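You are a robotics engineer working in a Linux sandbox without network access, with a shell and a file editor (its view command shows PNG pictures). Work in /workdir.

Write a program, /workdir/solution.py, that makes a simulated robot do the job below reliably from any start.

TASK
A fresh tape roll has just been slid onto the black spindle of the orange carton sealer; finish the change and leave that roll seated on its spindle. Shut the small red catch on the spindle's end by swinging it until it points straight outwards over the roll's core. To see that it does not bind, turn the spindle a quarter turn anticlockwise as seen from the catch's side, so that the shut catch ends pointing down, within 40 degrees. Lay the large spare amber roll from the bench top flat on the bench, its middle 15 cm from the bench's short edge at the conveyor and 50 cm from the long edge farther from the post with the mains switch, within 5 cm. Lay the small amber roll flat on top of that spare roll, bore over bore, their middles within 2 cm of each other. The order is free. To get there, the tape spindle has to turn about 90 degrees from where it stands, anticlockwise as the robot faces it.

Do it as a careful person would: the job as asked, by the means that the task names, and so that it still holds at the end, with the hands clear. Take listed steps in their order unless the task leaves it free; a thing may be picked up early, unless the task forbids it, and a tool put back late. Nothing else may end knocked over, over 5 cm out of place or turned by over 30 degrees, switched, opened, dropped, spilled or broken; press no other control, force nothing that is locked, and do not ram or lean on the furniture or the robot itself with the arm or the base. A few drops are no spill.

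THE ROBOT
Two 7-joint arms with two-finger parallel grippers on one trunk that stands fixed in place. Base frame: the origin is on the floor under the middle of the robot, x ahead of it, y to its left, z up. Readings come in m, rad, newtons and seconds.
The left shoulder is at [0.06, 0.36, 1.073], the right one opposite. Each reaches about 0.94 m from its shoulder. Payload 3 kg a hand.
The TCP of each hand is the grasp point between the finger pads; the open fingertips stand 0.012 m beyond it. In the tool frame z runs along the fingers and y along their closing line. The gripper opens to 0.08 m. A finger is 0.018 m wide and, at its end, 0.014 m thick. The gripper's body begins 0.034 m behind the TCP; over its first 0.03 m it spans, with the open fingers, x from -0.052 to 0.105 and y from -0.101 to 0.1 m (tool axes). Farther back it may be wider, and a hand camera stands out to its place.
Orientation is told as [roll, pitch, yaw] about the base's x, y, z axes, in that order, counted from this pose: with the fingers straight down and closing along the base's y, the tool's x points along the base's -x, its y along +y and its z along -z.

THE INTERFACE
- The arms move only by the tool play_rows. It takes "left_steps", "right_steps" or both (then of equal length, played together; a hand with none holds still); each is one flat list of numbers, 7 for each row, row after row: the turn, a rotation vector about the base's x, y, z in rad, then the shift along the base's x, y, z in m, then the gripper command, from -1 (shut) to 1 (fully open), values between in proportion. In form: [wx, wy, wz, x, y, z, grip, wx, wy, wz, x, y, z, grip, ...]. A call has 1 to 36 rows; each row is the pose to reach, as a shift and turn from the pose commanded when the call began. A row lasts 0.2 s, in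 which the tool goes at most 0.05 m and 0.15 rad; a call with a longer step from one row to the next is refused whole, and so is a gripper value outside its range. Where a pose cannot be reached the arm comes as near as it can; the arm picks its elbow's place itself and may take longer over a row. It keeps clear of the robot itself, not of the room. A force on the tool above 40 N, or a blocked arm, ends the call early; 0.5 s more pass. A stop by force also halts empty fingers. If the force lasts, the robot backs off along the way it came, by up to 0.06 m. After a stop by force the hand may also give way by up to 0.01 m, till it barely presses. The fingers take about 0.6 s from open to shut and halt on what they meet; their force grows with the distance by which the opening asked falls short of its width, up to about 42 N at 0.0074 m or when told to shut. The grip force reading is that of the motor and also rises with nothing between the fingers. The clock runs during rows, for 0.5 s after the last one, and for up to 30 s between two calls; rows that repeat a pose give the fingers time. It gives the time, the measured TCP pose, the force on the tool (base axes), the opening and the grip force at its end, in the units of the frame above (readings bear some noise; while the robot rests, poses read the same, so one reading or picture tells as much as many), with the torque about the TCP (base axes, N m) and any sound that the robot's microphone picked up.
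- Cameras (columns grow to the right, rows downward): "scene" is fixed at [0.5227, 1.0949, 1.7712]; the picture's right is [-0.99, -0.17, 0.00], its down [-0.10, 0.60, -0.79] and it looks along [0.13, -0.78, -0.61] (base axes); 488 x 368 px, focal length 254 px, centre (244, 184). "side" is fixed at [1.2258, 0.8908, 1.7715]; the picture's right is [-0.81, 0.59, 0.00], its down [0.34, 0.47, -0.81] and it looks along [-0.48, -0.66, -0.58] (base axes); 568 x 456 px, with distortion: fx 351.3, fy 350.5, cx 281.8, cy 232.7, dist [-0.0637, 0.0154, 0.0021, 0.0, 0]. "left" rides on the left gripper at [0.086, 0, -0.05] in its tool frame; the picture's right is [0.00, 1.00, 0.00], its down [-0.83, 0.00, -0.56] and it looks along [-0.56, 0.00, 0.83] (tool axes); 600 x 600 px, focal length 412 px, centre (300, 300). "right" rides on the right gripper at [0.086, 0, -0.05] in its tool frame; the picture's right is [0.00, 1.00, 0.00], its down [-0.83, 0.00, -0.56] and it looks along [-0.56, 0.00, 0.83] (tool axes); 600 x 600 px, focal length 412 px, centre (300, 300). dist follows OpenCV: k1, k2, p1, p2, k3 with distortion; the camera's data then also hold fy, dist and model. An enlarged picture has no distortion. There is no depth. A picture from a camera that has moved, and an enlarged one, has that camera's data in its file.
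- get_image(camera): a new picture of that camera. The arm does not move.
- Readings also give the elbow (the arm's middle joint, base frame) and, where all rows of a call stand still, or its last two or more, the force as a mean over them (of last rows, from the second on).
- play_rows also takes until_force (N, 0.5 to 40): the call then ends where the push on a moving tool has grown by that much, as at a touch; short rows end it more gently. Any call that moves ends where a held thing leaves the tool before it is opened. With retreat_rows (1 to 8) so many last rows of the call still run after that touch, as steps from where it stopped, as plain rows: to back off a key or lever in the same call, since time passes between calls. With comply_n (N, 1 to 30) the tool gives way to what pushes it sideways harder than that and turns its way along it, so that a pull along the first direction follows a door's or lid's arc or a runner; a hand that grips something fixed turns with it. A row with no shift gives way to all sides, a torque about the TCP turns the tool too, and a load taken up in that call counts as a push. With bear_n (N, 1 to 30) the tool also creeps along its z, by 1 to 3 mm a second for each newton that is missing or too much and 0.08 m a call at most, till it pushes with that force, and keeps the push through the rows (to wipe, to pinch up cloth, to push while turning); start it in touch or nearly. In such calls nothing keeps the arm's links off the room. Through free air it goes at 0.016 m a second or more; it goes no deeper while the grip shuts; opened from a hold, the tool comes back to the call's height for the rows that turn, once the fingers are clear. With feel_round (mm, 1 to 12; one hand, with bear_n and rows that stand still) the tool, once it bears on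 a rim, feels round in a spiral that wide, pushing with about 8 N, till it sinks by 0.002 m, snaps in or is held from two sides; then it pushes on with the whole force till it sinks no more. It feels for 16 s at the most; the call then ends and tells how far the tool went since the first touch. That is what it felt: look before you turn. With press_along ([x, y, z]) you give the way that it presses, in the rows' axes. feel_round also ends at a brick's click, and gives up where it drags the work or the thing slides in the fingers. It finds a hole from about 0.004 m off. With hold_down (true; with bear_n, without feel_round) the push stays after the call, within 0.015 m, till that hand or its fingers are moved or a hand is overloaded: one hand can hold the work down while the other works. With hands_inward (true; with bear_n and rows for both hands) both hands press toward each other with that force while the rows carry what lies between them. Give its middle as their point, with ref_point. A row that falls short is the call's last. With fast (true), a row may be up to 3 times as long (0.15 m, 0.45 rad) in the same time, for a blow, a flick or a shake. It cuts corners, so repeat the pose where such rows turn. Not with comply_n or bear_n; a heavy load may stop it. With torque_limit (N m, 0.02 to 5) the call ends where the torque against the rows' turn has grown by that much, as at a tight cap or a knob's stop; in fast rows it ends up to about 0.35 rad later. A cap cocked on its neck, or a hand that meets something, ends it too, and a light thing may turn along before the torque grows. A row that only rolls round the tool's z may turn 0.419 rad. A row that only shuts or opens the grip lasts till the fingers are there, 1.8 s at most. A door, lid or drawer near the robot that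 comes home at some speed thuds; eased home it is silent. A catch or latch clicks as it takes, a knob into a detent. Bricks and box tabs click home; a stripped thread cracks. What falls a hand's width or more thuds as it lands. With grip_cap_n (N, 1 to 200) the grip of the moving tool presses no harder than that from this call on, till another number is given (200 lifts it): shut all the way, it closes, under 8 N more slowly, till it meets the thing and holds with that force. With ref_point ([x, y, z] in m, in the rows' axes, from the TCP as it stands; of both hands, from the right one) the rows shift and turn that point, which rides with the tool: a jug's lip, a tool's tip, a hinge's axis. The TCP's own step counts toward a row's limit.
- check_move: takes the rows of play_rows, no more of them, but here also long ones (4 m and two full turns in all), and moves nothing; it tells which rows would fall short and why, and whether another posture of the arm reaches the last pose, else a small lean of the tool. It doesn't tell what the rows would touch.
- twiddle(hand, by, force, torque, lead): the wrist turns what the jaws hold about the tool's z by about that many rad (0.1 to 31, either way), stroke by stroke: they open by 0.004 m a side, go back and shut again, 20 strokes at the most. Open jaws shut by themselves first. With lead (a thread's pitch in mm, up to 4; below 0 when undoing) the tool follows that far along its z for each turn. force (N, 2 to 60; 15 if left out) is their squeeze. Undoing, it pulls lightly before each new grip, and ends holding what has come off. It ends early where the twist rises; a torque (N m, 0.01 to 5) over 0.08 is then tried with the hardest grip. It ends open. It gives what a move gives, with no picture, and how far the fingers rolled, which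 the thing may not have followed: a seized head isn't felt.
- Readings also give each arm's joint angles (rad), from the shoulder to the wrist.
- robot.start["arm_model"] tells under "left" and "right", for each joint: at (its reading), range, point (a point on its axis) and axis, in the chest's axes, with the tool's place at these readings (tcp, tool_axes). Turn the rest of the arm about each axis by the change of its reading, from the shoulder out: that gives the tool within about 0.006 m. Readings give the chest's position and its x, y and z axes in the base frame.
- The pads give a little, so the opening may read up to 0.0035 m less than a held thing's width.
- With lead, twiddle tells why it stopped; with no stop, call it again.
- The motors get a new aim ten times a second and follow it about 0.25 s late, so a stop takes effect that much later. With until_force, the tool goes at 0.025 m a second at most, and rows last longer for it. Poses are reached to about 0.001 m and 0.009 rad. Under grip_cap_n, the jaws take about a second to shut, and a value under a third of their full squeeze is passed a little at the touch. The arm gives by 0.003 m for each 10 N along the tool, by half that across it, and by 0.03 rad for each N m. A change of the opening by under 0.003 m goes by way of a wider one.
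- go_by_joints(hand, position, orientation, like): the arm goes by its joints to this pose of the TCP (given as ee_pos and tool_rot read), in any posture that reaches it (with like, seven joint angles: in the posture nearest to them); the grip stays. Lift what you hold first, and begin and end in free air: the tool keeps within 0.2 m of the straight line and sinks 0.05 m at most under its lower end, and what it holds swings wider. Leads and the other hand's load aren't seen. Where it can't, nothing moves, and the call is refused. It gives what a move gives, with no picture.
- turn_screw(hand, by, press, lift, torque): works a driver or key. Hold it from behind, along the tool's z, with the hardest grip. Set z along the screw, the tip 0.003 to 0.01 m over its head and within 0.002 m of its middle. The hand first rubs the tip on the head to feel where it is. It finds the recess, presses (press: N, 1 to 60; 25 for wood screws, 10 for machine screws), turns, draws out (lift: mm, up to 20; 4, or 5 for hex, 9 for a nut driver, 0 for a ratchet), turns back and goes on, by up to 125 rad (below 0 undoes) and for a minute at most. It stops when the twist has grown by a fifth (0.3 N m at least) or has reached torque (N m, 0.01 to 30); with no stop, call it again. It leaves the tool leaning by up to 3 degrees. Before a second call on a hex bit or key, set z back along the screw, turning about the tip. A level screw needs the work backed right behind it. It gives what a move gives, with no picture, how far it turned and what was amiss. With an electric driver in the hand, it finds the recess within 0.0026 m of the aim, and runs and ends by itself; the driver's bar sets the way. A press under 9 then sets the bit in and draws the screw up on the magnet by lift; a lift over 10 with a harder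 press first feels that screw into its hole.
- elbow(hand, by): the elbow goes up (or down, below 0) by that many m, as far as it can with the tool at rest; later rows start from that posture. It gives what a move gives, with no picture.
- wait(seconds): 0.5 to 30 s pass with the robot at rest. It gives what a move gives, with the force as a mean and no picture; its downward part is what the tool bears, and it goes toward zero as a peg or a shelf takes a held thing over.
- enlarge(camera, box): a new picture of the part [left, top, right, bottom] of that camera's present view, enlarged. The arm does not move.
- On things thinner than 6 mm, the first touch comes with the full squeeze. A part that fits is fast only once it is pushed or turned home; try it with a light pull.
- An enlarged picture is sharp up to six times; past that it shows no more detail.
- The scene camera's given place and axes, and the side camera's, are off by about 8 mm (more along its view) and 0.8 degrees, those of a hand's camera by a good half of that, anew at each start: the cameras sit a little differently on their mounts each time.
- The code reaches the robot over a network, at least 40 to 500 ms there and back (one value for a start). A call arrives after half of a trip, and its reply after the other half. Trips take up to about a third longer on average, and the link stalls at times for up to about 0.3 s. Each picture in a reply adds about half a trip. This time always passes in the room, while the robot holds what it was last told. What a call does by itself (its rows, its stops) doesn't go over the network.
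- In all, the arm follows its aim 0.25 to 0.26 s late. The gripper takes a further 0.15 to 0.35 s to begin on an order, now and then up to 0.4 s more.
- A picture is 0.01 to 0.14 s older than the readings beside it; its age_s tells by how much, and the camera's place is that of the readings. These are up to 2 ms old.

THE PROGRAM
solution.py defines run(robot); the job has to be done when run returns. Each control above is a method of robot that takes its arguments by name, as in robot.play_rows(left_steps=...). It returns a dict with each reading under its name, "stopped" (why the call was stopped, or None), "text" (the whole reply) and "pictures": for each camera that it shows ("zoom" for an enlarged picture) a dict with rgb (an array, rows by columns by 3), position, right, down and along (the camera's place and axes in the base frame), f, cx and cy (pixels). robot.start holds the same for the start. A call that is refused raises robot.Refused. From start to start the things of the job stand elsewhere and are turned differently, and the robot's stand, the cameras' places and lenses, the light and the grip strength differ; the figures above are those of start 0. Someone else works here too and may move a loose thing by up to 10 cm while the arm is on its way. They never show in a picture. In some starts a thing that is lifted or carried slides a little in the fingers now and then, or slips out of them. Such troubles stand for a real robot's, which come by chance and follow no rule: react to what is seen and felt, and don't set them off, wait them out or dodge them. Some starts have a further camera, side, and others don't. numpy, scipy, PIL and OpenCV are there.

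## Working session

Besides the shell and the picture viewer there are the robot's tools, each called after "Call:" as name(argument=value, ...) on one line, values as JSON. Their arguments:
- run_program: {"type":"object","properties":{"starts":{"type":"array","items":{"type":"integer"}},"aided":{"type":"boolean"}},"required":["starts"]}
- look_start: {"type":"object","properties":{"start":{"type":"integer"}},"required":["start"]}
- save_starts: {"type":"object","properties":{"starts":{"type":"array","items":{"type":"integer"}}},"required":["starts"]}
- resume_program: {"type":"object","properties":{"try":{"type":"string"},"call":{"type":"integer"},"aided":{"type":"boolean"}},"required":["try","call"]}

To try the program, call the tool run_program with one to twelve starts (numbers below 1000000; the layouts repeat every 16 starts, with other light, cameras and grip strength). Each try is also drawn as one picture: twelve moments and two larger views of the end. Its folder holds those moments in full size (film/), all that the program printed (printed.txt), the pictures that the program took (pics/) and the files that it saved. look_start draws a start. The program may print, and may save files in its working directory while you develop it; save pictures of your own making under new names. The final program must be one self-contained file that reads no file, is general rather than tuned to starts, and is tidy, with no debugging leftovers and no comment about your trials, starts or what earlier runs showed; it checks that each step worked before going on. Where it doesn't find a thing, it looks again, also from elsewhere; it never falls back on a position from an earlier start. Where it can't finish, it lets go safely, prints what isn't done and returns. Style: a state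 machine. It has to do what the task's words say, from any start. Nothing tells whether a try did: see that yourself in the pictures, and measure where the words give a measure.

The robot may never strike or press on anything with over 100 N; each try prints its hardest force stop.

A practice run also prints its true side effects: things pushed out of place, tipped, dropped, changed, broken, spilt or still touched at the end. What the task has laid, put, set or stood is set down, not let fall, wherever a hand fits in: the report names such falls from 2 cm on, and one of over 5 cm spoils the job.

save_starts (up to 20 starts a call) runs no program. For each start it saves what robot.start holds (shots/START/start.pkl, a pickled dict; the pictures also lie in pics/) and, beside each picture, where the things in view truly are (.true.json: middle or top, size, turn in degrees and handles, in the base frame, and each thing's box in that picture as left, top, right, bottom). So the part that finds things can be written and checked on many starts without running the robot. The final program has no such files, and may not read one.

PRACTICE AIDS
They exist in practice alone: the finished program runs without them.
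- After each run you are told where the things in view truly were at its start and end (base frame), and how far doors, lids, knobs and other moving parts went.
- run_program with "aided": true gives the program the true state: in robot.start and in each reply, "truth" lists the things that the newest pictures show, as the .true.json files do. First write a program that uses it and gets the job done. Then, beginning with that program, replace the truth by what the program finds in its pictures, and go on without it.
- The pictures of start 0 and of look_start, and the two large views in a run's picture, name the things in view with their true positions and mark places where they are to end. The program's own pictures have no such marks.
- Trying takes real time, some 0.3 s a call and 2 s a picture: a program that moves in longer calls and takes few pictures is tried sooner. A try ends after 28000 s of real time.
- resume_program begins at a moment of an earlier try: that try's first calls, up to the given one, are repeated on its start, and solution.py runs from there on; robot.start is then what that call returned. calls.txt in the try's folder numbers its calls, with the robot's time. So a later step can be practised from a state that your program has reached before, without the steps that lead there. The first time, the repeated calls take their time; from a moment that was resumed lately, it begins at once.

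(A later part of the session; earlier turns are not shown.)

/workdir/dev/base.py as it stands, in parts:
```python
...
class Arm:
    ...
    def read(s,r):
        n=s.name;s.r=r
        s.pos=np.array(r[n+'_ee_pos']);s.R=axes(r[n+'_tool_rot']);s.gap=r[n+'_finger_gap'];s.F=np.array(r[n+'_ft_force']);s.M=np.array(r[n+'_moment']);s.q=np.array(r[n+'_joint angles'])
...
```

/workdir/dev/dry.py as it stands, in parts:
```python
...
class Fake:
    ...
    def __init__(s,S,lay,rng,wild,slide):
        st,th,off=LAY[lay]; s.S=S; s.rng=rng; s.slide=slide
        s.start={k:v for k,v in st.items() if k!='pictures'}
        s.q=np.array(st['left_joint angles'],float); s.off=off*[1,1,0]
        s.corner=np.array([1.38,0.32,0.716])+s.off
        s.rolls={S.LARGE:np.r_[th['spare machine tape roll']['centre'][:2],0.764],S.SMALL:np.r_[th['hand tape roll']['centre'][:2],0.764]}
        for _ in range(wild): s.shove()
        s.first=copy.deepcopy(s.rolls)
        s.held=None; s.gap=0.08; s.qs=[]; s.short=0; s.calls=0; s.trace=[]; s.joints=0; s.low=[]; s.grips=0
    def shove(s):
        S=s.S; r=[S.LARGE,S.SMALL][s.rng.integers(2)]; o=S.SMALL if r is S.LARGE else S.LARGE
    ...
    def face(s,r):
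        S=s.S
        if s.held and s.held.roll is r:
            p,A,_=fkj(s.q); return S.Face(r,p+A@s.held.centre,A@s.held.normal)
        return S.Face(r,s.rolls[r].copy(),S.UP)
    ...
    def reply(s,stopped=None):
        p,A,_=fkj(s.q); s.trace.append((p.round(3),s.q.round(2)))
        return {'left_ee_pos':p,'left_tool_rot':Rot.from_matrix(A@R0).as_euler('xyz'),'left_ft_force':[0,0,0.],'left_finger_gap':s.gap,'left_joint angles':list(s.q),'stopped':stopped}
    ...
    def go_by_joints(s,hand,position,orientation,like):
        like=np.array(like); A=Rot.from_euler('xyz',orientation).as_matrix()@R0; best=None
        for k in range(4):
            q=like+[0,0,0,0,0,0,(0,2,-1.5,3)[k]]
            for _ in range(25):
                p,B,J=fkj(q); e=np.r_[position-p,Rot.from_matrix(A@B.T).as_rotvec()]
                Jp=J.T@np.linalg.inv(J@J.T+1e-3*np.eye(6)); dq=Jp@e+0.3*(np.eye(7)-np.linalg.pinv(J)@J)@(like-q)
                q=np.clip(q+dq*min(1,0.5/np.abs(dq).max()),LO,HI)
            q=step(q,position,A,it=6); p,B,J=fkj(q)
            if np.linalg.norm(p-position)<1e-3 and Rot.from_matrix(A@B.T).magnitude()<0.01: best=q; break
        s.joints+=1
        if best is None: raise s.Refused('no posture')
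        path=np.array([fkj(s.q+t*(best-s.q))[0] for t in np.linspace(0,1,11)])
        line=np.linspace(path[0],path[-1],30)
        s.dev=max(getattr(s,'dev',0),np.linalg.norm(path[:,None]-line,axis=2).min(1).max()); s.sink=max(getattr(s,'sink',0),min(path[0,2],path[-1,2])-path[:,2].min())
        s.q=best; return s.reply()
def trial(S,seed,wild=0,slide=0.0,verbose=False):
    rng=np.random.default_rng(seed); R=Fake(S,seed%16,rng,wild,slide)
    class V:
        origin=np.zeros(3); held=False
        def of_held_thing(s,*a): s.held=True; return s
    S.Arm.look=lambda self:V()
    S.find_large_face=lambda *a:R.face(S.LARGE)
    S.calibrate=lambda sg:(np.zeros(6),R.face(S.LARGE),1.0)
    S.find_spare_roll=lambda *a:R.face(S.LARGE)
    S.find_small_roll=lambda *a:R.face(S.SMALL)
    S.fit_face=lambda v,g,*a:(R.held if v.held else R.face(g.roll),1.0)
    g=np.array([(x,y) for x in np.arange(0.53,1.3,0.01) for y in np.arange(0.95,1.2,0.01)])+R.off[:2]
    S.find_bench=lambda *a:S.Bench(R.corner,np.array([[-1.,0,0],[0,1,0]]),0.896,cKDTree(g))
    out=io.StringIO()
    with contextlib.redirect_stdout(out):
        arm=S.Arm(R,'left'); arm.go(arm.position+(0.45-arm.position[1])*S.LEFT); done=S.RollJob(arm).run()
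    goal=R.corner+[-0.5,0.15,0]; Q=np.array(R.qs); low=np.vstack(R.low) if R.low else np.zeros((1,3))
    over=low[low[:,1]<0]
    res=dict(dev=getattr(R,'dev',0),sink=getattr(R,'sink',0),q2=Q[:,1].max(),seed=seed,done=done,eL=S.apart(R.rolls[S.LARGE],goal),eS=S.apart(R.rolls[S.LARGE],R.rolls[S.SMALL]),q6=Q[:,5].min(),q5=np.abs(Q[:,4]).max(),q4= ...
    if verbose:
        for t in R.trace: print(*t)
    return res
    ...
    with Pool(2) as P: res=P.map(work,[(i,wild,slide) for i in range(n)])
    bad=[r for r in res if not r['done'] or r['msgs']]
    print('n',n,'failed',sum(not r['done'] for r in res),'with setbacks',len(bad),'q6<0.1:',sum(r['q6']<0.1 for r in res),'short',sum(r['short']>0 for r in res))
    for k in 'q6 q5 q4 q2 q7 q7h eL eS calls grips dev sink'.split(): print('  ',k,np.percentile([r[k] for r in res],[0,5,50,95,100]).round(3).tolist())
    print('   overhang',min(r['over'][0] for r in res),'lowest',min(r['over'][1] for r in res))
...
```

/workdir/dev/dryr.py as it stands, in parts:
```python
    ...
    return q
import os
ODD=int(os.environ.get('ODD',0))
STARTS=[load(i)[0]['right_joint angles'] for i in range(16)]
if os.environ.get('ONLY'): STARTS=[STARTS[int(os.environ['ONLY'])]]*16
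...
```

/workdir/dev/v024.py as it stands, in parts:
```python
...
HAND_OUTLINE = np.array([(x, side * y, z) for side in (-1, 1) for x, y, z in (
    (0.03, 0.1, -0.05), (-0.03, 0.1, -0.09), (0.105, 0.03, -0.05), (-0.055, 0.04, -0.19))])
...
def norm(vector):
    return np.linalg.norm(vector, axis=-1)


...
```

```bash
cd /workdir/dev; python3 - <<'EOF'
def sub(path, pairs):
    t=open(path).read()
    for a,b in pairs:
        assert t.count(a)==1,(path,a,t.count(a))
        t=t.replace(a,b)
    open(path,'w').write(t)
sub('dry.py',[
("        s.q=best; return s.reply()",
"""        for t in np.linspace(0,1,13):
            p,A,P=fk('left',s.q+t*(best-s.q),True); H=np.vstack([p+s.S.HAND_OUTLINE@A.T,p+0.012*A[:,2]])
            s.post=min(s.post,np.linalg.norm(np.maximum(np.abs(np.vstack([P[3:],H])[:,:2]-s.off[:2]-[0.405,0.07])-0.045,0),axis=1).min())
            s.pack=min(s.pack,np.linalg.norm(np.maximum([0.95+s.off[1],0]-H[:,1:]*[1,-1]-[0,0.93],0),axis=1).min()); s.lowz=min(s.lowz,H[:,2].min())
        s.q=best; return s.reply()"""),
("s.grips=0\n","s.grips=0; s.post=s.pack=s.lowz=9\n"),
("res=dict(dev=","res=dict(post=R.post,pack=R.pack,lowz=R.lowz,dev="),
("grips dev sink'","grips dev sink post pack lowz'"),
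("S.find_small_roll=lambda *a:R.face(S.SMALL)","S.find_small_roll=lambda *a:R.face(S.SMALL) if rng.random()>2*BLIND else None\n    S.find_leaning_roll=lambda *a:None"),
("(R.held if v.held else R.face(g.roll),1.0)","(R.held if v.held else R.face(g.roll),float(rng.random()>BLIND/2))"),
("LAY=[","import os\nBLIND=float(os.environ.get('BLIND',0))\nLAY=["),
("bad=[r for r in res if not r['done'] or r['msgs']]","bad=[r for r in res if not r['done'] or any('reach' in m or 'refus' in m or 'FALL' in m for m in r['msgs'])]"),
("split('\\n')[:2] if","split('\\n')[:12] if"),
])
EOF
export OMP_NUM_THREADS=1; python3 dry.py v024.py 16 0 0 1 | tail -7;  BLIND=0.2 python3 dry.py v024.py 240 2 0.2 6 | cut -c1-420
```

```text
   dev [0.082, 0.082, 0.095, 0.138, 0.139]
   sink [0.0, 0.0, 0.025, 0.072, 0.082]
   post [0.228, 0.234, 0.296, 0.365, 0.38]
   pack [0.116, 0.116, 0.163, 0.235, 0.248]
   lowz [0.876, 0.887, 0.933, 0.96, 0.96]
   overhang 0 lowest 1
8 True [[0.66, 0.48], [0.61, 0.73]] q6 0.56 q5 1.92 q4 1.05 []
n 240 failed 1 with setbacks 1 q6<0.1: 0 short 0
   q6 [0.473, 0.555, 0.607, 0.701, 0.793]
   q5 [1.703, 1.77, 1.945, 2.117, 2.29]
   q4 [0.428, 0.784, 1.004, 1.071, 1.143]
   q2 [0.406, 1.235, 1.418, 1.521, 1.659]
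   q7 [-3.114, -3.01, -2.804, -2.626, -2.556]
   q7h [0.207, 0.273, 0.471, 0.638, 0.691]
   eL [0.0, 0.0, 0.0, 0.012, 0.028]
   eS [0.0, 0.0, 0.0, 0.002, 0.321]
   calls [44.0, 46.0, 64.0, 116.05, 158.0]
   grips [2.0, 2.0, 3.0, 5.0, 9.0]
   dev [0.044, 0.076, 0.114, 0.173, 0.218]
   sink [0.0, 0.001, 0.067, 0.124, 0.161]
   post [0.219, 0.231, 0.295, 0.359, 0.395]
   pack [0.071, 0.097, 0.15, 0.233, 0.288]
   lowz [0.799, 0.835, 0.894, 0.953, 0.96]
   overhang -0.008712999867777349 lowest 0.18395446479158573
230 False [[0.79, 0.5], [0.77, 0.72]] q6 0.51 q5 1.99 q4 0.86 ['carry: the large roll has shifted in the fingers', 'carry: the large roll has shifted in the fingers', 'grip: the large roll is not where it was', 'grip: the large roll is not where it was', 'grip: the large roll is not where it was', 'carry: the large roll has shifted in the fingers', 'carry: the large roll has shifted in the fingers', 'approach: the la
```

```bash
cd /workdir; for s in 2000 1 6 14 8 15; do echo $s; grep -E "JOINTS (l|ref)" runs/023_start$s/log.txt | cut -c1-150; python3 - $s <<'EOF'
import re,sys,ast,numpy as np
L=[l for l in open(f'runs/023_start{sys.argv[1]}/log.txt')]
for h in 'lr':
    Q=np.array([ast.literal_eval(re.search(r' q (\[[^]]*\])',l).group(1)) for l in L if re.match(rf' +{h} ',l)])
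    print('    ',h,Q.min(0).round(2),Q.max(0).round(2))
EOF
grep -c "out of reach" runs/023_start$s/replies.txt; done; grep -v -E "^ +(pic|r |l )" runs/023_start1/log.txt | awk '/^measure_bench/{f=1} f' | cut -c1-150 | paste - - | cut -c1-190 | head -50
```

```text
2000
      JOINTS l 132.0 [0.5842, 0.4723, 0.9714] q [-1.714, 0.504, 1.566, 2.374, -1.248, 0.777, -1.623] elbow [0.1216, 0.5219, 1.3482] 
      JOINTS l 188.3 [0.6339, 0.6644, 0.9712] q [-1.592, 0.7, 1.222, 2.023, -1.264, 0.749, -2.033] elbow [0.131, 0.5862, 1.2955] 
     l [-1.46 -0.32 -0.31  1.09 -1.9   0.59 -2.76] [-0.01  1.33  1.27  2.39  0.05  2.02  0.42]
     r [-0.4  -1.43 -1.64  1.69 -2.86  0.16 -2.43] [ 1.91 -0.38  0.13  2.45  0.1   2.12  1.67]
0
1
      JOINTS l 137.1 [0.6135, 0.4612, 0.9708] q [-1.571, 0.562, 1.464, 2.295, -1.274, 0.78, -1.723] elbow [0.1397, 0.5363, 1.3369] 
      JOINTS l 196.5 [0.8463, 0.5126, 0.9703] q [-0.478, 0.803, 0.468, 1.306, -0.796, 0.864, -2.056] elbow [0.3229, 0.4559, 1.2372] 
      JOINTS l 238.7 [0.6569, 0.7157, 0.9702] q [-1.534, 0.841, 1.201, 1.845, -1.314, 0.853, -2.073] elbow [0.145, 0.6118, 1.2632] 
     l [-1.44 -0.65 -0.72  0.77 -1.91  0.59 -2.87] [0.49 1.5  1.17 2.33 0.2  2.22 0.5 ]
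     r [-0.52 -1.41 -1.86  1.54 -2.85  0.17 -2.64] [ 2.08 -0.31  0.18  2.44  0.14  2.13  1.67]
0
6
      JOINTS l 145.7 [0.6447, 0.5549, 0.9709] q [-1.513, 0.641, 1.299, 2.122, -1.274, 0.787, -1.859] elbow [0.1507, 0.5617, 1.3128] 
      JOINTS l 199.5 [0.6605, 0.7523, 0.9715] q [-1.129, 0.688, 0.792, 1.604, -1.038, 1.061, -1.491] elbow [0.2184, 0.5592, 1.2796] 
     l [-1.34 -0.34 -0.32  0.89 -1.83  0.6  -2.82] [0.   1.46 1.22 2.12 0.06 2.03 0.26]
     r [ 0.32 -1.44 -1.88  1.49 -2.86  0.12 -2.61] [ 2.04 -0.4  -0.22  2.44 -0.11  2.05  1.66]
0
14
      JOINTS l 132.3 [0.5507, 0.4526, 0.971] q [-1.817, 0.876, 1.721, 2.487, -1.492, 1.037, -1.637] elbow [0.0813, 0.6054, 1.285] 
      JOINTS l 186.3 [0.5423, 0.6978, 0.971] q [-1.944, 0.583, 1.354, 2.244, -1.232, 0.614, -2.1] elbow [0.063, 0.5635, 1.3282] 
     l [-1.72 -0.34 -0.34  1.02 -2.08  0.54 -2.75] [0.06 1.45 1.62 2.52 0.01 2.03 0.48]
     r [-0.42 -1.44 -1.6   1.7  -2.85  0.12 -2.59] [ 1.85 -0.48  0.13  2.44  0.1   2.14  1.67]
0
8
      JOINTS l 162.8 [0.6075, 0.5315, 0.971] q [-1.642, 0.553, 1.415, 2.262, -1.264, 0.768, -1.731] elbow [0.1291, 0.5418, 1.3352] 
      JOINTS l 222.3 [0.5816, 0.762, 0.9707] q [-1.791, 0.791, 1.258, 1.995, -1.272, 0.744, -2.244] elbow [0.0832, 0.6139, 1.2764] 
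     l [-1.66 -0.56 -0.78  1.06 -1.87  0.55 -3.01] [0.47 1.32 1.36 2.28 0.26 2.27 0.3 ]
     r [-1.44 -1.42 -1.6   1.27 -2.85  0.11 -2.58] [ 1.84  0.68  2.27  2.42 -0.66  2.24  1.78]
0
15
      JOINTS l 149.3 [0.5641, 0.4228, 0.971] q [-1.782, 0.494, 1.7, 2.464, -1.255, 0.756, -1.614] elbow [0.1078, 0.5134, 1.3549] 
      JOINTS l 215.3 [0.532, 0.573, 0.9706] q [-0.592, 0.257, 0.251, 1.967, -0.257, 1.335, -0.332] elbow [0.2018, 0.4282, 1.3573] 
     l [-1.4  -0.31 -0.33  1.12 -1.95  0.32 -2.69] [0.05 1.33 1.46 2.46 0.02 2.03 0.52]
     r [ 0.34 -1.43 -1.61  1.52 -2.86  0.11 -2.56] [ 1.84 -0.48 -0.19  2.45 -0.12  2.19  1.67]
0
measure_bench	   = [('large', [0.6587, 0.4066, 0.7395], 0.0), ('small', [0.6915, 0.6834, 0.7395], 0.0)] side None hold None 
choose_move	   = [('large', [0.6587, 0.4066, 0.7395], 0.0), ('small', [0.6915, 0.6834, 0.7395], 0.0)] side 129 hold None [[0.709, 0.496, 0.784], [0.918, 0.465, 0.
approach	      JOINTS l 137.1 [0.6135, 0.4612, 0.9708] q [-1.571, 0.562, 1.464, 2.295, -1.274, 0.78, -1.723] elbow [0.1397, 0.5363, 1.3369] 
   = [('large', [0.6594, 0.4076, 0.7395], 0.0), ('small', [0.6915, 0.6834, 0.7395], 0.0)] side 129 hold None 	grip
   = [('large', [0.66, 0.4086, 0.7398], 0.3), ('small', [0.6915, 0.6834, 0.7395], 0.0)] side 129 hold [0. 0. 0.] 	carry
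   = [('large', [0.6582, 0.4082, 0.7581], 1.0), ('small', [0.6915, 0.6834, 0.7395], 0.0)] side 129 hold [-1.2 -0.3 -0.2] 	carry
   = [('large', [0.658, 0.4067, 0.7598], 0.8), ('small', [0.6915, 0.6834, 0.7395], 0.0)] side 130 hold [-4.   0.3  2. ] 	carry
   = [('large', [0.6563, 0.4058, 0.76], 0.5), ('small', [0.6915, 0.6834, 0.7395], 0.0)] side 130 hold [-6.6  0.8  4.8] 	carry
   = [('large', [0.7085, 0.4955, 0.7584], 0.1), ('small', [0.6915, 0.6834, 0.7395], 0.0)] side 135 hold [-6.6  1.   5.2] 	carry
   = [('large', [0.9023, 0.4631, 0.7593], 0.2), ('small', [0.6915, 0.6834, 0.7395], 0.0)] side 135 hold [-6.   0.5  5.8] 	carry
   = [('large', [0.9023, 0.4628, 0.7597], 0.3), ('small', [0.6915, 0.6834, 0.7395], 0.0)] side 135 hold [-6.2  0.9  5.4] 	set_down
   = [('large', [0.8971, 0.4631, 0.7395], 0.0), ('small', [0.6915, 0.6834, 0.7395], 0.0)] side 135 hold None 	inspect
   = [('large', [0.898, 0.4643, 0.7395], 0.0), ('small', [0.6913, 0.6837, 0.7395], 0.0)] side 135 hold None 	choose_move
   = [('large', [0.898, 0.4643, 0.7395], 0.0), ('small', [0.6913, 0.6837, 0.7395], 0.0)] side 137 hold None [[0.908, 0.465, 0.784], [0.918, 0.465, 0.7	approach
      JOINTS l 196.5 [0.8463, 0.5126, 0.9703] q [-0.478, 0.803, 0.468, 1.306, -0.796, 0.864, -2.056] elbow [0.3229, 0.4559, 1.2372] 	   = [('large', [0.8987, 0.4645, 0.7395], 0.0), ('small',
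grip	   = [('large', [0.8982, 0.4636, 0.7392], 0.5), ('small', [0.6913, 0.6837, 0.7395], 0.0)] side 137 hold [0. 0. 0.] 
carry	   = [('large', [0.8966, 0.4649, 0.7584], 0.5), ('small', [0.6913, 0.6837, 0.7395], 0.0)] side 137 hold [ 1.2 -0.4  0.2] 
carry	   = [('large', [0.9094, 0.4663, 0.7604], 0.9), ('small', [0.6913, 0.6837, 0.7395], 0.0)] side 135 hold [0.8 0.5 1.7] 
carry	   = [('large', [0.9187, 0.4639, 0.7597], 0.6), ('small', [0.6913, 0.6837, 0.7395], 0.0)] side 135 hold [-0.3  0.1  1.7] 
carry	   = [('large', [0.9187, 0.464, 0.7598], 0.4), ('small', [0.6913, 0.6837, 0.7395], 0.0)] side 135 hold [-0.3  0.1  1.6] 
set_down	   = [('large', [0.9189, 0.4637, 0.7395], 0.0), ('small', [0.6913, 0.6837, 0.7395], 0.0)] side 135 hold None 
inspect	   = [('large', [0.9193, 0.4636, 0.7395], 0.0), ('small', [0.6911, 0.684, 0.7395], 0.0)] side 135 hold None 
choose_move	   = [('large', [0.9193, 0.4636, 0.7395], 0.0), ('small', [0.6911, 0.684, 0.7395], 0.0)] side 137 hold None [[0.787, 0.591, 0.784], [0.919, 0.464, 0.8
approach	      JOINTS l 238.7 [0.6569, 0.7157, 0.9702] q [-1.534, 0.841, 1.201, 1.845, -1.314, 0.853, -2.073] elbow [0.145, 0.6118, 1.2632] 
   = [('large', [0.9193, 0.4636, 0.7395], 0.0), ('small', [0.6934, 0.6846, 0.7395], 0.0)] side 137 hold None 	grip
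   = [('large', [0.9193, 0.4636, 0.7395], 0.0), ('small', [0.694, 0.6846, 0.7395], 0.3)] side 137 hold [0. 0. 0.] 	carry
   = [('large', [0.9193, 0.4636, 0.7395], 0.0), ('small', [0.6951, 0.6865, 0.7591], 0.2)] side 137 hold [ 0.4 -0.4 -1.3] 	carry
   = [('large', [0.9193, 0.4636, 0.7395], 0.0), ('small', [0.786, 0.5899, 0.7596], 0.3)] side 135 hold [-0.5 -0.3 -1.1] 	carry
   = [('large', [0.9193, 0.4636, 0.7395], 0.0), ('small', [0.7861, 0.59, 0.807], 0.2)] side 135 hold [-0.  -0.4 -0.8] 	carry
   = [('large', [0.9193, 0.4636, 0.7395], 0.0), ('small', [0.9212, 0.4636, 0.8072], 0.1)] side 135 hold [-0.2 -0.4 -0.3] 	carry
   = [('large', [0.9201, 0.4633, 0.7395], 0.0), ('small', [0.9209, 0.4635, 0.8079], 0.5)] side 135 hold [ 0.  -0.4 -1. ] 	set_down
   = [('large', [0.9201, 0.4633, 0.7395], 0.0), ('small', [0.9208, 0.4638, 0.7395], 0.0)] side 135 hold None 	inspect
   = [('large', [0.9194, 0.4629, 0.7395], 0.0), ('small', [0.9198, 0.4628, 0.7875], 0.0)] side 135 hold None 	choose_move
   = [('large', [0.9194, 0.4629, 0.7395], 0.0), ('small', [0.9198, 0.4628, 0.7875], 0.0)] side 135 hold None []	
```

```bash
cd /workdir && ls dev && cat dev/build.sh && wc -l solution.py && cat dev/part2.py
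```

```text
bak017
bak020
base.py
build.sh
c1.py
c2.py
debug.py
dry.py
dryr.py
g1.py
good_017.py
inject.py
kin.py
m1.py
mont.py
p1.py
p2.py
p3.py
p4.py
part1.py
part1b.py
part2.py
part3.py
show.sh
states.sh
t1.py
t10.py
t11.py
t12.py
t13.py
t14.py
t15.py
t16.py
t17.py
t2.py
t3.py
t4.py
t5.py
t6.py
t7.py
t8.py
t9.py
tail_collect.py
tmp.py
util.py
v020.py
v022.py
v023.py
v024.py
#!/bin/bash
cd /workdir/dev
cat part1.py part1b.py part2.py part3.py > ../solution.py
if [ "$1" = debug ]; then cat debug.py >> ../solution.py; echo "SKIP_SPINDLE = False" >> ../solution.py; fi
if [ "$1" = rolls ]; then cat debug.py >> ../solution.py; echo "SKIP_SPINDLE = True" >> ../solution.py; fi
cd ..; python3 -c "import solution"
1127 solution.py


# -------------------------------------------------------------------------------------- arms

class Setback(Exception):
    """A step did not work out."""


class Arm:
    """An arm with its gripper and its camera."""

    ROW_SHIFT = 0.025
    ROW_TURN = 0.1
    GUARDED_ROW_SHIFT = 0.005
    ROWS_PER_CALL = 28
    WRIST_BEHIND_TCP = 0.207
    WRIST_ASIDE = 0.088
    EASY_STRETCH = 0.695
    MOST_STRETCH = 0.705
    GIVE_PER_NEWTON = 0.00015

    def __init__(self, robot, side):
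        self.robot, self.side = robot, side
        model = robot.start["arm_model"][side]
        self.shoulder = np.add(robot.start["chest position"], model["point"][0])
        self.wrist_range = model["range"][6]
        self.wrist_sense = np.sign(np.dot(model["axis"][6], model["tool_axes"][2]))
        self.mount = np.zeros(6)
        self._read(robot.start)
        self.opening = min(self.gap, FULL_GAP)

    def _read(self, reply):
        self.position = np.array(reply[f"{self.side}_ee_pos"])
        angles = reply[f"{self.side}_tool_rot"]
        self.axes = Rotation.from_euler("xyz", angles).as_matrix() @ FINGERS_DOWN
        self.force = np.array(reply[f"{self.side}_ft_force"])
        self.gap = reply[f"{self.side}_finger_gap"]
        self.joints = np.array(reply[f"{self.side}_joint angles"])
        return not reply["stopped"]

    def _play(self, poses, **options):
        steps = []
        for position, axes in poses:
            steps += [*Rotation.from_matrix(axes @ self.axes.T).as_rotvec(),
                      *(position - self.position), 2 * self.opening / FULL_GAP - 1]
        steps = {f"{self.side}_steps": [float(value) for value in steps]}
        return self._read(self.robot.play_rows(**steps, **options))

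    def follow(self, path, length, angle, guard=None):
        """Follow path(share) -> (position, axes); False if a push of guard newtons ends it."""
        options = {"until_force": guard} if guard else {}
        shift = self.GUARDED_ROW_SHIFT if guard else self.ROW_SHIFT
        rows = int(max(length / shift, abs(angle) / self.ROW_TURN)) + 1
        shares = np.arange(1, rows + 1) / rows
        for part in np.array_split(shares, (rows - 1) // self.ROWS_PER_CALL + 1):
            poses = [path(share) for share in part]
            if not self._play(poses + poses[-1:], **options):
                return False
            position, axes = poses[-1]
            if (norm(position - self.position) > 0.012
                    or Rotation.from_matrix(axes @ self.axes.T).magnitude() > 0.045):
                raise Setback(f"the {self.side} arm does not reach its aim")
        return True

    def move(self, position, axes=None, guard=None):
        """Go straight to a pose, rolling the way that the wrist's range allows."""
        start, start_axes = self.position, self.axes
        axes = start_axes if axes is None else axes
        change = Rotation.from_matrix(start_axes.T @ axes).as_quat()
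        roll = wrap(2 * np.arctan2(change[2], change[3]))
        roll = min((roll, roll - np.copysign(2 * np.pi, roll)), key=lambda option: abs(
            self.joints[6] + self.wrist_sense * option - np.mean(self.wrist_range)))
        lean = Rotation.from_matrix(axes @ (start_axes @ turn(roll * UP)).T).as_rotvec()

        def path(share):
            return (start + share * (position - start),
                    turn(share * lean) @ start_axes @ turn(share * roll * UP))

        return self.follow(path, norm(position - start), abs(roll) + norm(lean), guard)

    def go(self, position, axes=None, guard=None):
        """Move along a way that ought to be free."""
        if not self.move(position, axes, guard):
            raise Setback(f"the {self.side} hand was stopped on its way")

    def swing(self, centre, rotation, guard):
        """Turn the hand about a point; False if a push of guard newtons ends it."""
        arm, axes = self.position - centre, self.axes

        def path(share):
            return centre + turn(share * rotation) @ arm, turn(share * rotation) @ axes

        return self.follow(path, norm(np.cross(rotation, arm)), norm(rotation), guard)

    def change_posture(self, position, axes, joints):
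        """Go to a pose through free air, if possible in a posture like these joint angles.

        The shoulder has two settings for each posture; the nearer one swings the hand less.
        """
        twin = [wrap(joints[0] + np.pi), -joints[1], wrap(joints[2] + np.pi), *joints[3:]]
        like = min(np.array([joints, twin]), key=lambda option: norm(option - self.joints))
        orientation = Rotation.from_matrix(axes @ FINGERS_DOWN).as_euler("xyz")
        start = self.position
        try:
            reply = self.robot.go_by_joints(hand=self.side, position=position.tolist(),
                                            orientation=orientation.tolist(), like=like.tolist())
        except self.robot.Refused:
            self.go(position, axes)
            return
        if not self._read(reply):
            self.go(start)
            raise Setback(f"the {self.side} arm met something while changing its posture")

    def set_fingers(self, opening):
        self.opening = opening
        self._play([(self.position, self.axes)] * 4)

    def shut_fingers(self, openings):
        """Close in steps, for a soft first touch, then give way to any push on the hand."""
        for opening in openings:
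            self.set_fingers(opening)
        self.move(self.position + self.GIVE_PER_NEWTON * self.force)

    def stretch(self, position, axes):
        """How far the wrist is from the shoulder when the hand has this pose."""
        span = (position - self.shoulder) @ axes
        return np.hypot(span[2] - self.WRIST_BEHIND_TCP, norm(span[:2]) - self.WRIST_ASIDE)

    def look(self):
        picture = self.robot.get_image(camera=self.side)["pictures"][self.side]
        return View(picture, self.gap, self.mount)

    def look_at(self, target, axes, distance):
        """Look at a point from this distance, or from as near there as the arm easily gets."""
        position = target - axes @ (CAMERA_PLACE + distance * CAMERA_AXES[:, 2])
        while self.stretch(position, axes) > self.EASY_STRETCH:
            position += 0.01 * unit(self.shoulder - position)
        self.go(position, axes)
        return self.look()

    def measure(self, face, viewpoints, least_agreement):
        """Look at a large roll from each (target, axes, distance) to learn the camera's mount
        and the exact place of the roll's face."""
        views = [self.look_at(*viewpoint) for viewpoint in viewpoints]
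        faces = [find_large_face(view, face.normal, [face.centre], 0.04) for view in views]
        sightings = [(view, face) for view, face in zip(views, faces) if face]
        if len(sightings) < len(views) - 1:
            raise Setback("the roll is not seen well")
        mount, face, quality = calibrate(sightings)
        if quality < least_agreement:
            raise Setback("the views of the roll disagree")
        self.mount = mount
        return face


class StateMachine:
    """Each state is a method that gives the next state, or None when the job is done.

    A setback leads to the state recover; too many of them, or too many steps, end the job.
    """

    MOST_SETBACKS = 10
    MOST_STEPS = 120

    def __init__(self, arm):
        self.arm = arm

    def run(self):
        """True if the job was done."""
        troubles = (Setback, ValueError, self.arm.robot.Refused)
        state, setbacks = self.begin, 0
        for _ in range(self.MOST_STEPS):
            try:
                state = state()
            except troubles as setback:
                print(f"{state.__name__}: {setback}")
                state, setbacks = self.recover, setbacks + 1
            if state is None:
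                return True
            if setbacks > self.MOST_SETBACKS:
                break
        try:
            self.let_go()
        except troubles as setback:
            print(f"let_go: {setback}")
        return False


# ------------------------------------------------------------------------ the job at the sealer

class SpindleJob(StateMachine):
    """Shut the catch, then turn the spindle until the catch points down."""

    FACING_AHEAD = np.array([[0.0, 0.0, 1.0], [0.0, 1.0, 0.0], [-1.0, 0.0, 0.0]])
    POSTURE = [1.3, -1.25, -1.05, 2.4, -2.55, 0.7, 1.5]
    LOOKOUTS = np.array([(0.5, -0.02, 0.24), (0.46, -0.12, 0.29), (0.46, 0.08, 0.29),
                         (0.46, -0.02, 0.39)])
    MIDDLE_ROLL = 150 * DEG
    OPENING = 0.022
    CLOSING = (0.012, 0.0085, 0.005, 0.0015)

    def __init__(self, arm):
        super().__init__(arm)
        self.face = self.spindle = None
        self.at_catch = False

    def hand_axes(self, roll, lean=0.0):
        """Pointing at the spindle, rolled anticlockwise from having the camera underneath."""
        inward = -self.face.normal
        across = unit(np.cross(UP, inward))
        facing = np.column_stack([np.cross(across, inward), across, inward])
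        return facing @ turn(-roll * UP) @ turn(lean * LEFT)

    def begin(self):
        """Point the hand at the sealer."""
        self.arm.change_posture(self.arm.shoulder + self.LOOKOUTS[0],
                                self.FACING_AHEAD @ turn(0.02 * LEFT), self.POSTURE)
        return self.find_roll

    def find_roll(self):
        for lookout in self.LOOKOUTS:
            self.arm.go(self.arm.shoulder + lookout, self.FACING_AHEAD)
            planes = self.arm.position + np.outer(np.arange(0.1, 0.5, 0.03), AHEAD)
            self.face = find_large_face(self.arm.look(), -AHEAD, planes, 0.25)
            if self.face:
                return self.measure_roll
        raise Setback("no roll is in sight on the sealer")

    def measure_roll(self):
        self.face = self.arm.measure(self.face, [
            (self.face.centre, self.hand_axes(roll * DEG, lean * DEG), distance)
            for roll, lean, distance in ((20, 0, 0.27), (50, 35, 0.25), (90, 30, 0.27),
                                         (170, 0, 0.22), (240, 0, 0.28))], 0.5)
        return self.inspect

    def inspect(self):
        """See whether the roll is seated and how the catch stands, and choose what to do."""
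        views = [self.arm.look_at(self.face.centre, self.hand_axes(roll * DEG, 8 * DEG), 0.2)
                 for roll in (230, 140)]
        for view in views:
            face = find_large_face(view, self.face.normal, [self.face.centre], 0.04)
            if not face or norm(face.centre - self.face.centre) > 0.008:
                raise Setback("the roll is not where it was on the spindle")
        self.spindle = find_catch(views, self.face)
        if not self.spindle:
            raise Setback("the catch is not seen well")
        if self.spindle.opening > 6 * DEG:
            return self.shut_catch
        if abs(self.spindle.turn_left) > 10 * DEG:
            return self.turn_spindle
        return None

    def shut_catch(self):
        self.work_catch(self.spindle.pivot, self.spindle.opening + 1 * DEG)
        return self.inspect

    def turn_spindle(self):
        self.work_catch(self.spindle.end, self.spindle.turn_left)
        return self.inspect

    def work_catch(self, centre, angle):
        """Take the catch by its fin, turn it anticlockwise about a point and let it go."""
        arm, normal = self.arm, self.spindle.normal
        pointing = self.spindle.angle - self.spindle.opening
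        off_middle = wrap(2 * (pointing + (angle + np.pi) / 2 - self.MIDDLE_ROLL)) / 2
        axes = self.hand_axes(self.MIDDLE_ROLL + off_middle - angle / 2)
        hold = self.spindle.pivot + [FIN_MIDDLE, 0, FIN_GRIP_HEIGHT] @ self.spindle.catch_axes
        arm.opening = self.OPENING
        arm.go(hold + 0.05 * normal, axes)
        self.at_catch = True
        if not arm.move(hold, axes, guard=5):
            if (arm.position - hold) @ normal > 0.007:
                raise Setback("the fingers met something before they reached the catch")
            arm.go(arm.position + 0.002 * normal)
        arm.shut_fingers(self.CLOSING)
        if not 0.0015 < arm.gap < 0.01:
            raise Setback("the fingers missed the catch")
        arm.swing(centre, angle * normal, guard=18)
        self.let_go()

    def let_go(self):
        if self.at_catch:
            self.arm.set_fingers(self.OPENING)
            self.arm.go(self.arm.position - 0.06 * self.arm.axes[:, 2])
            self.at_catch = False
        self.arm.opening = FULL_GAP

    def recover(self):
        self.let_go()
        if self.face:
            with suppress(Setback):
                self.arm.go(self.arm.shoulder + self.LOOKOUTS[0], self.FACING_AHEAD)
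        return self.begin
```

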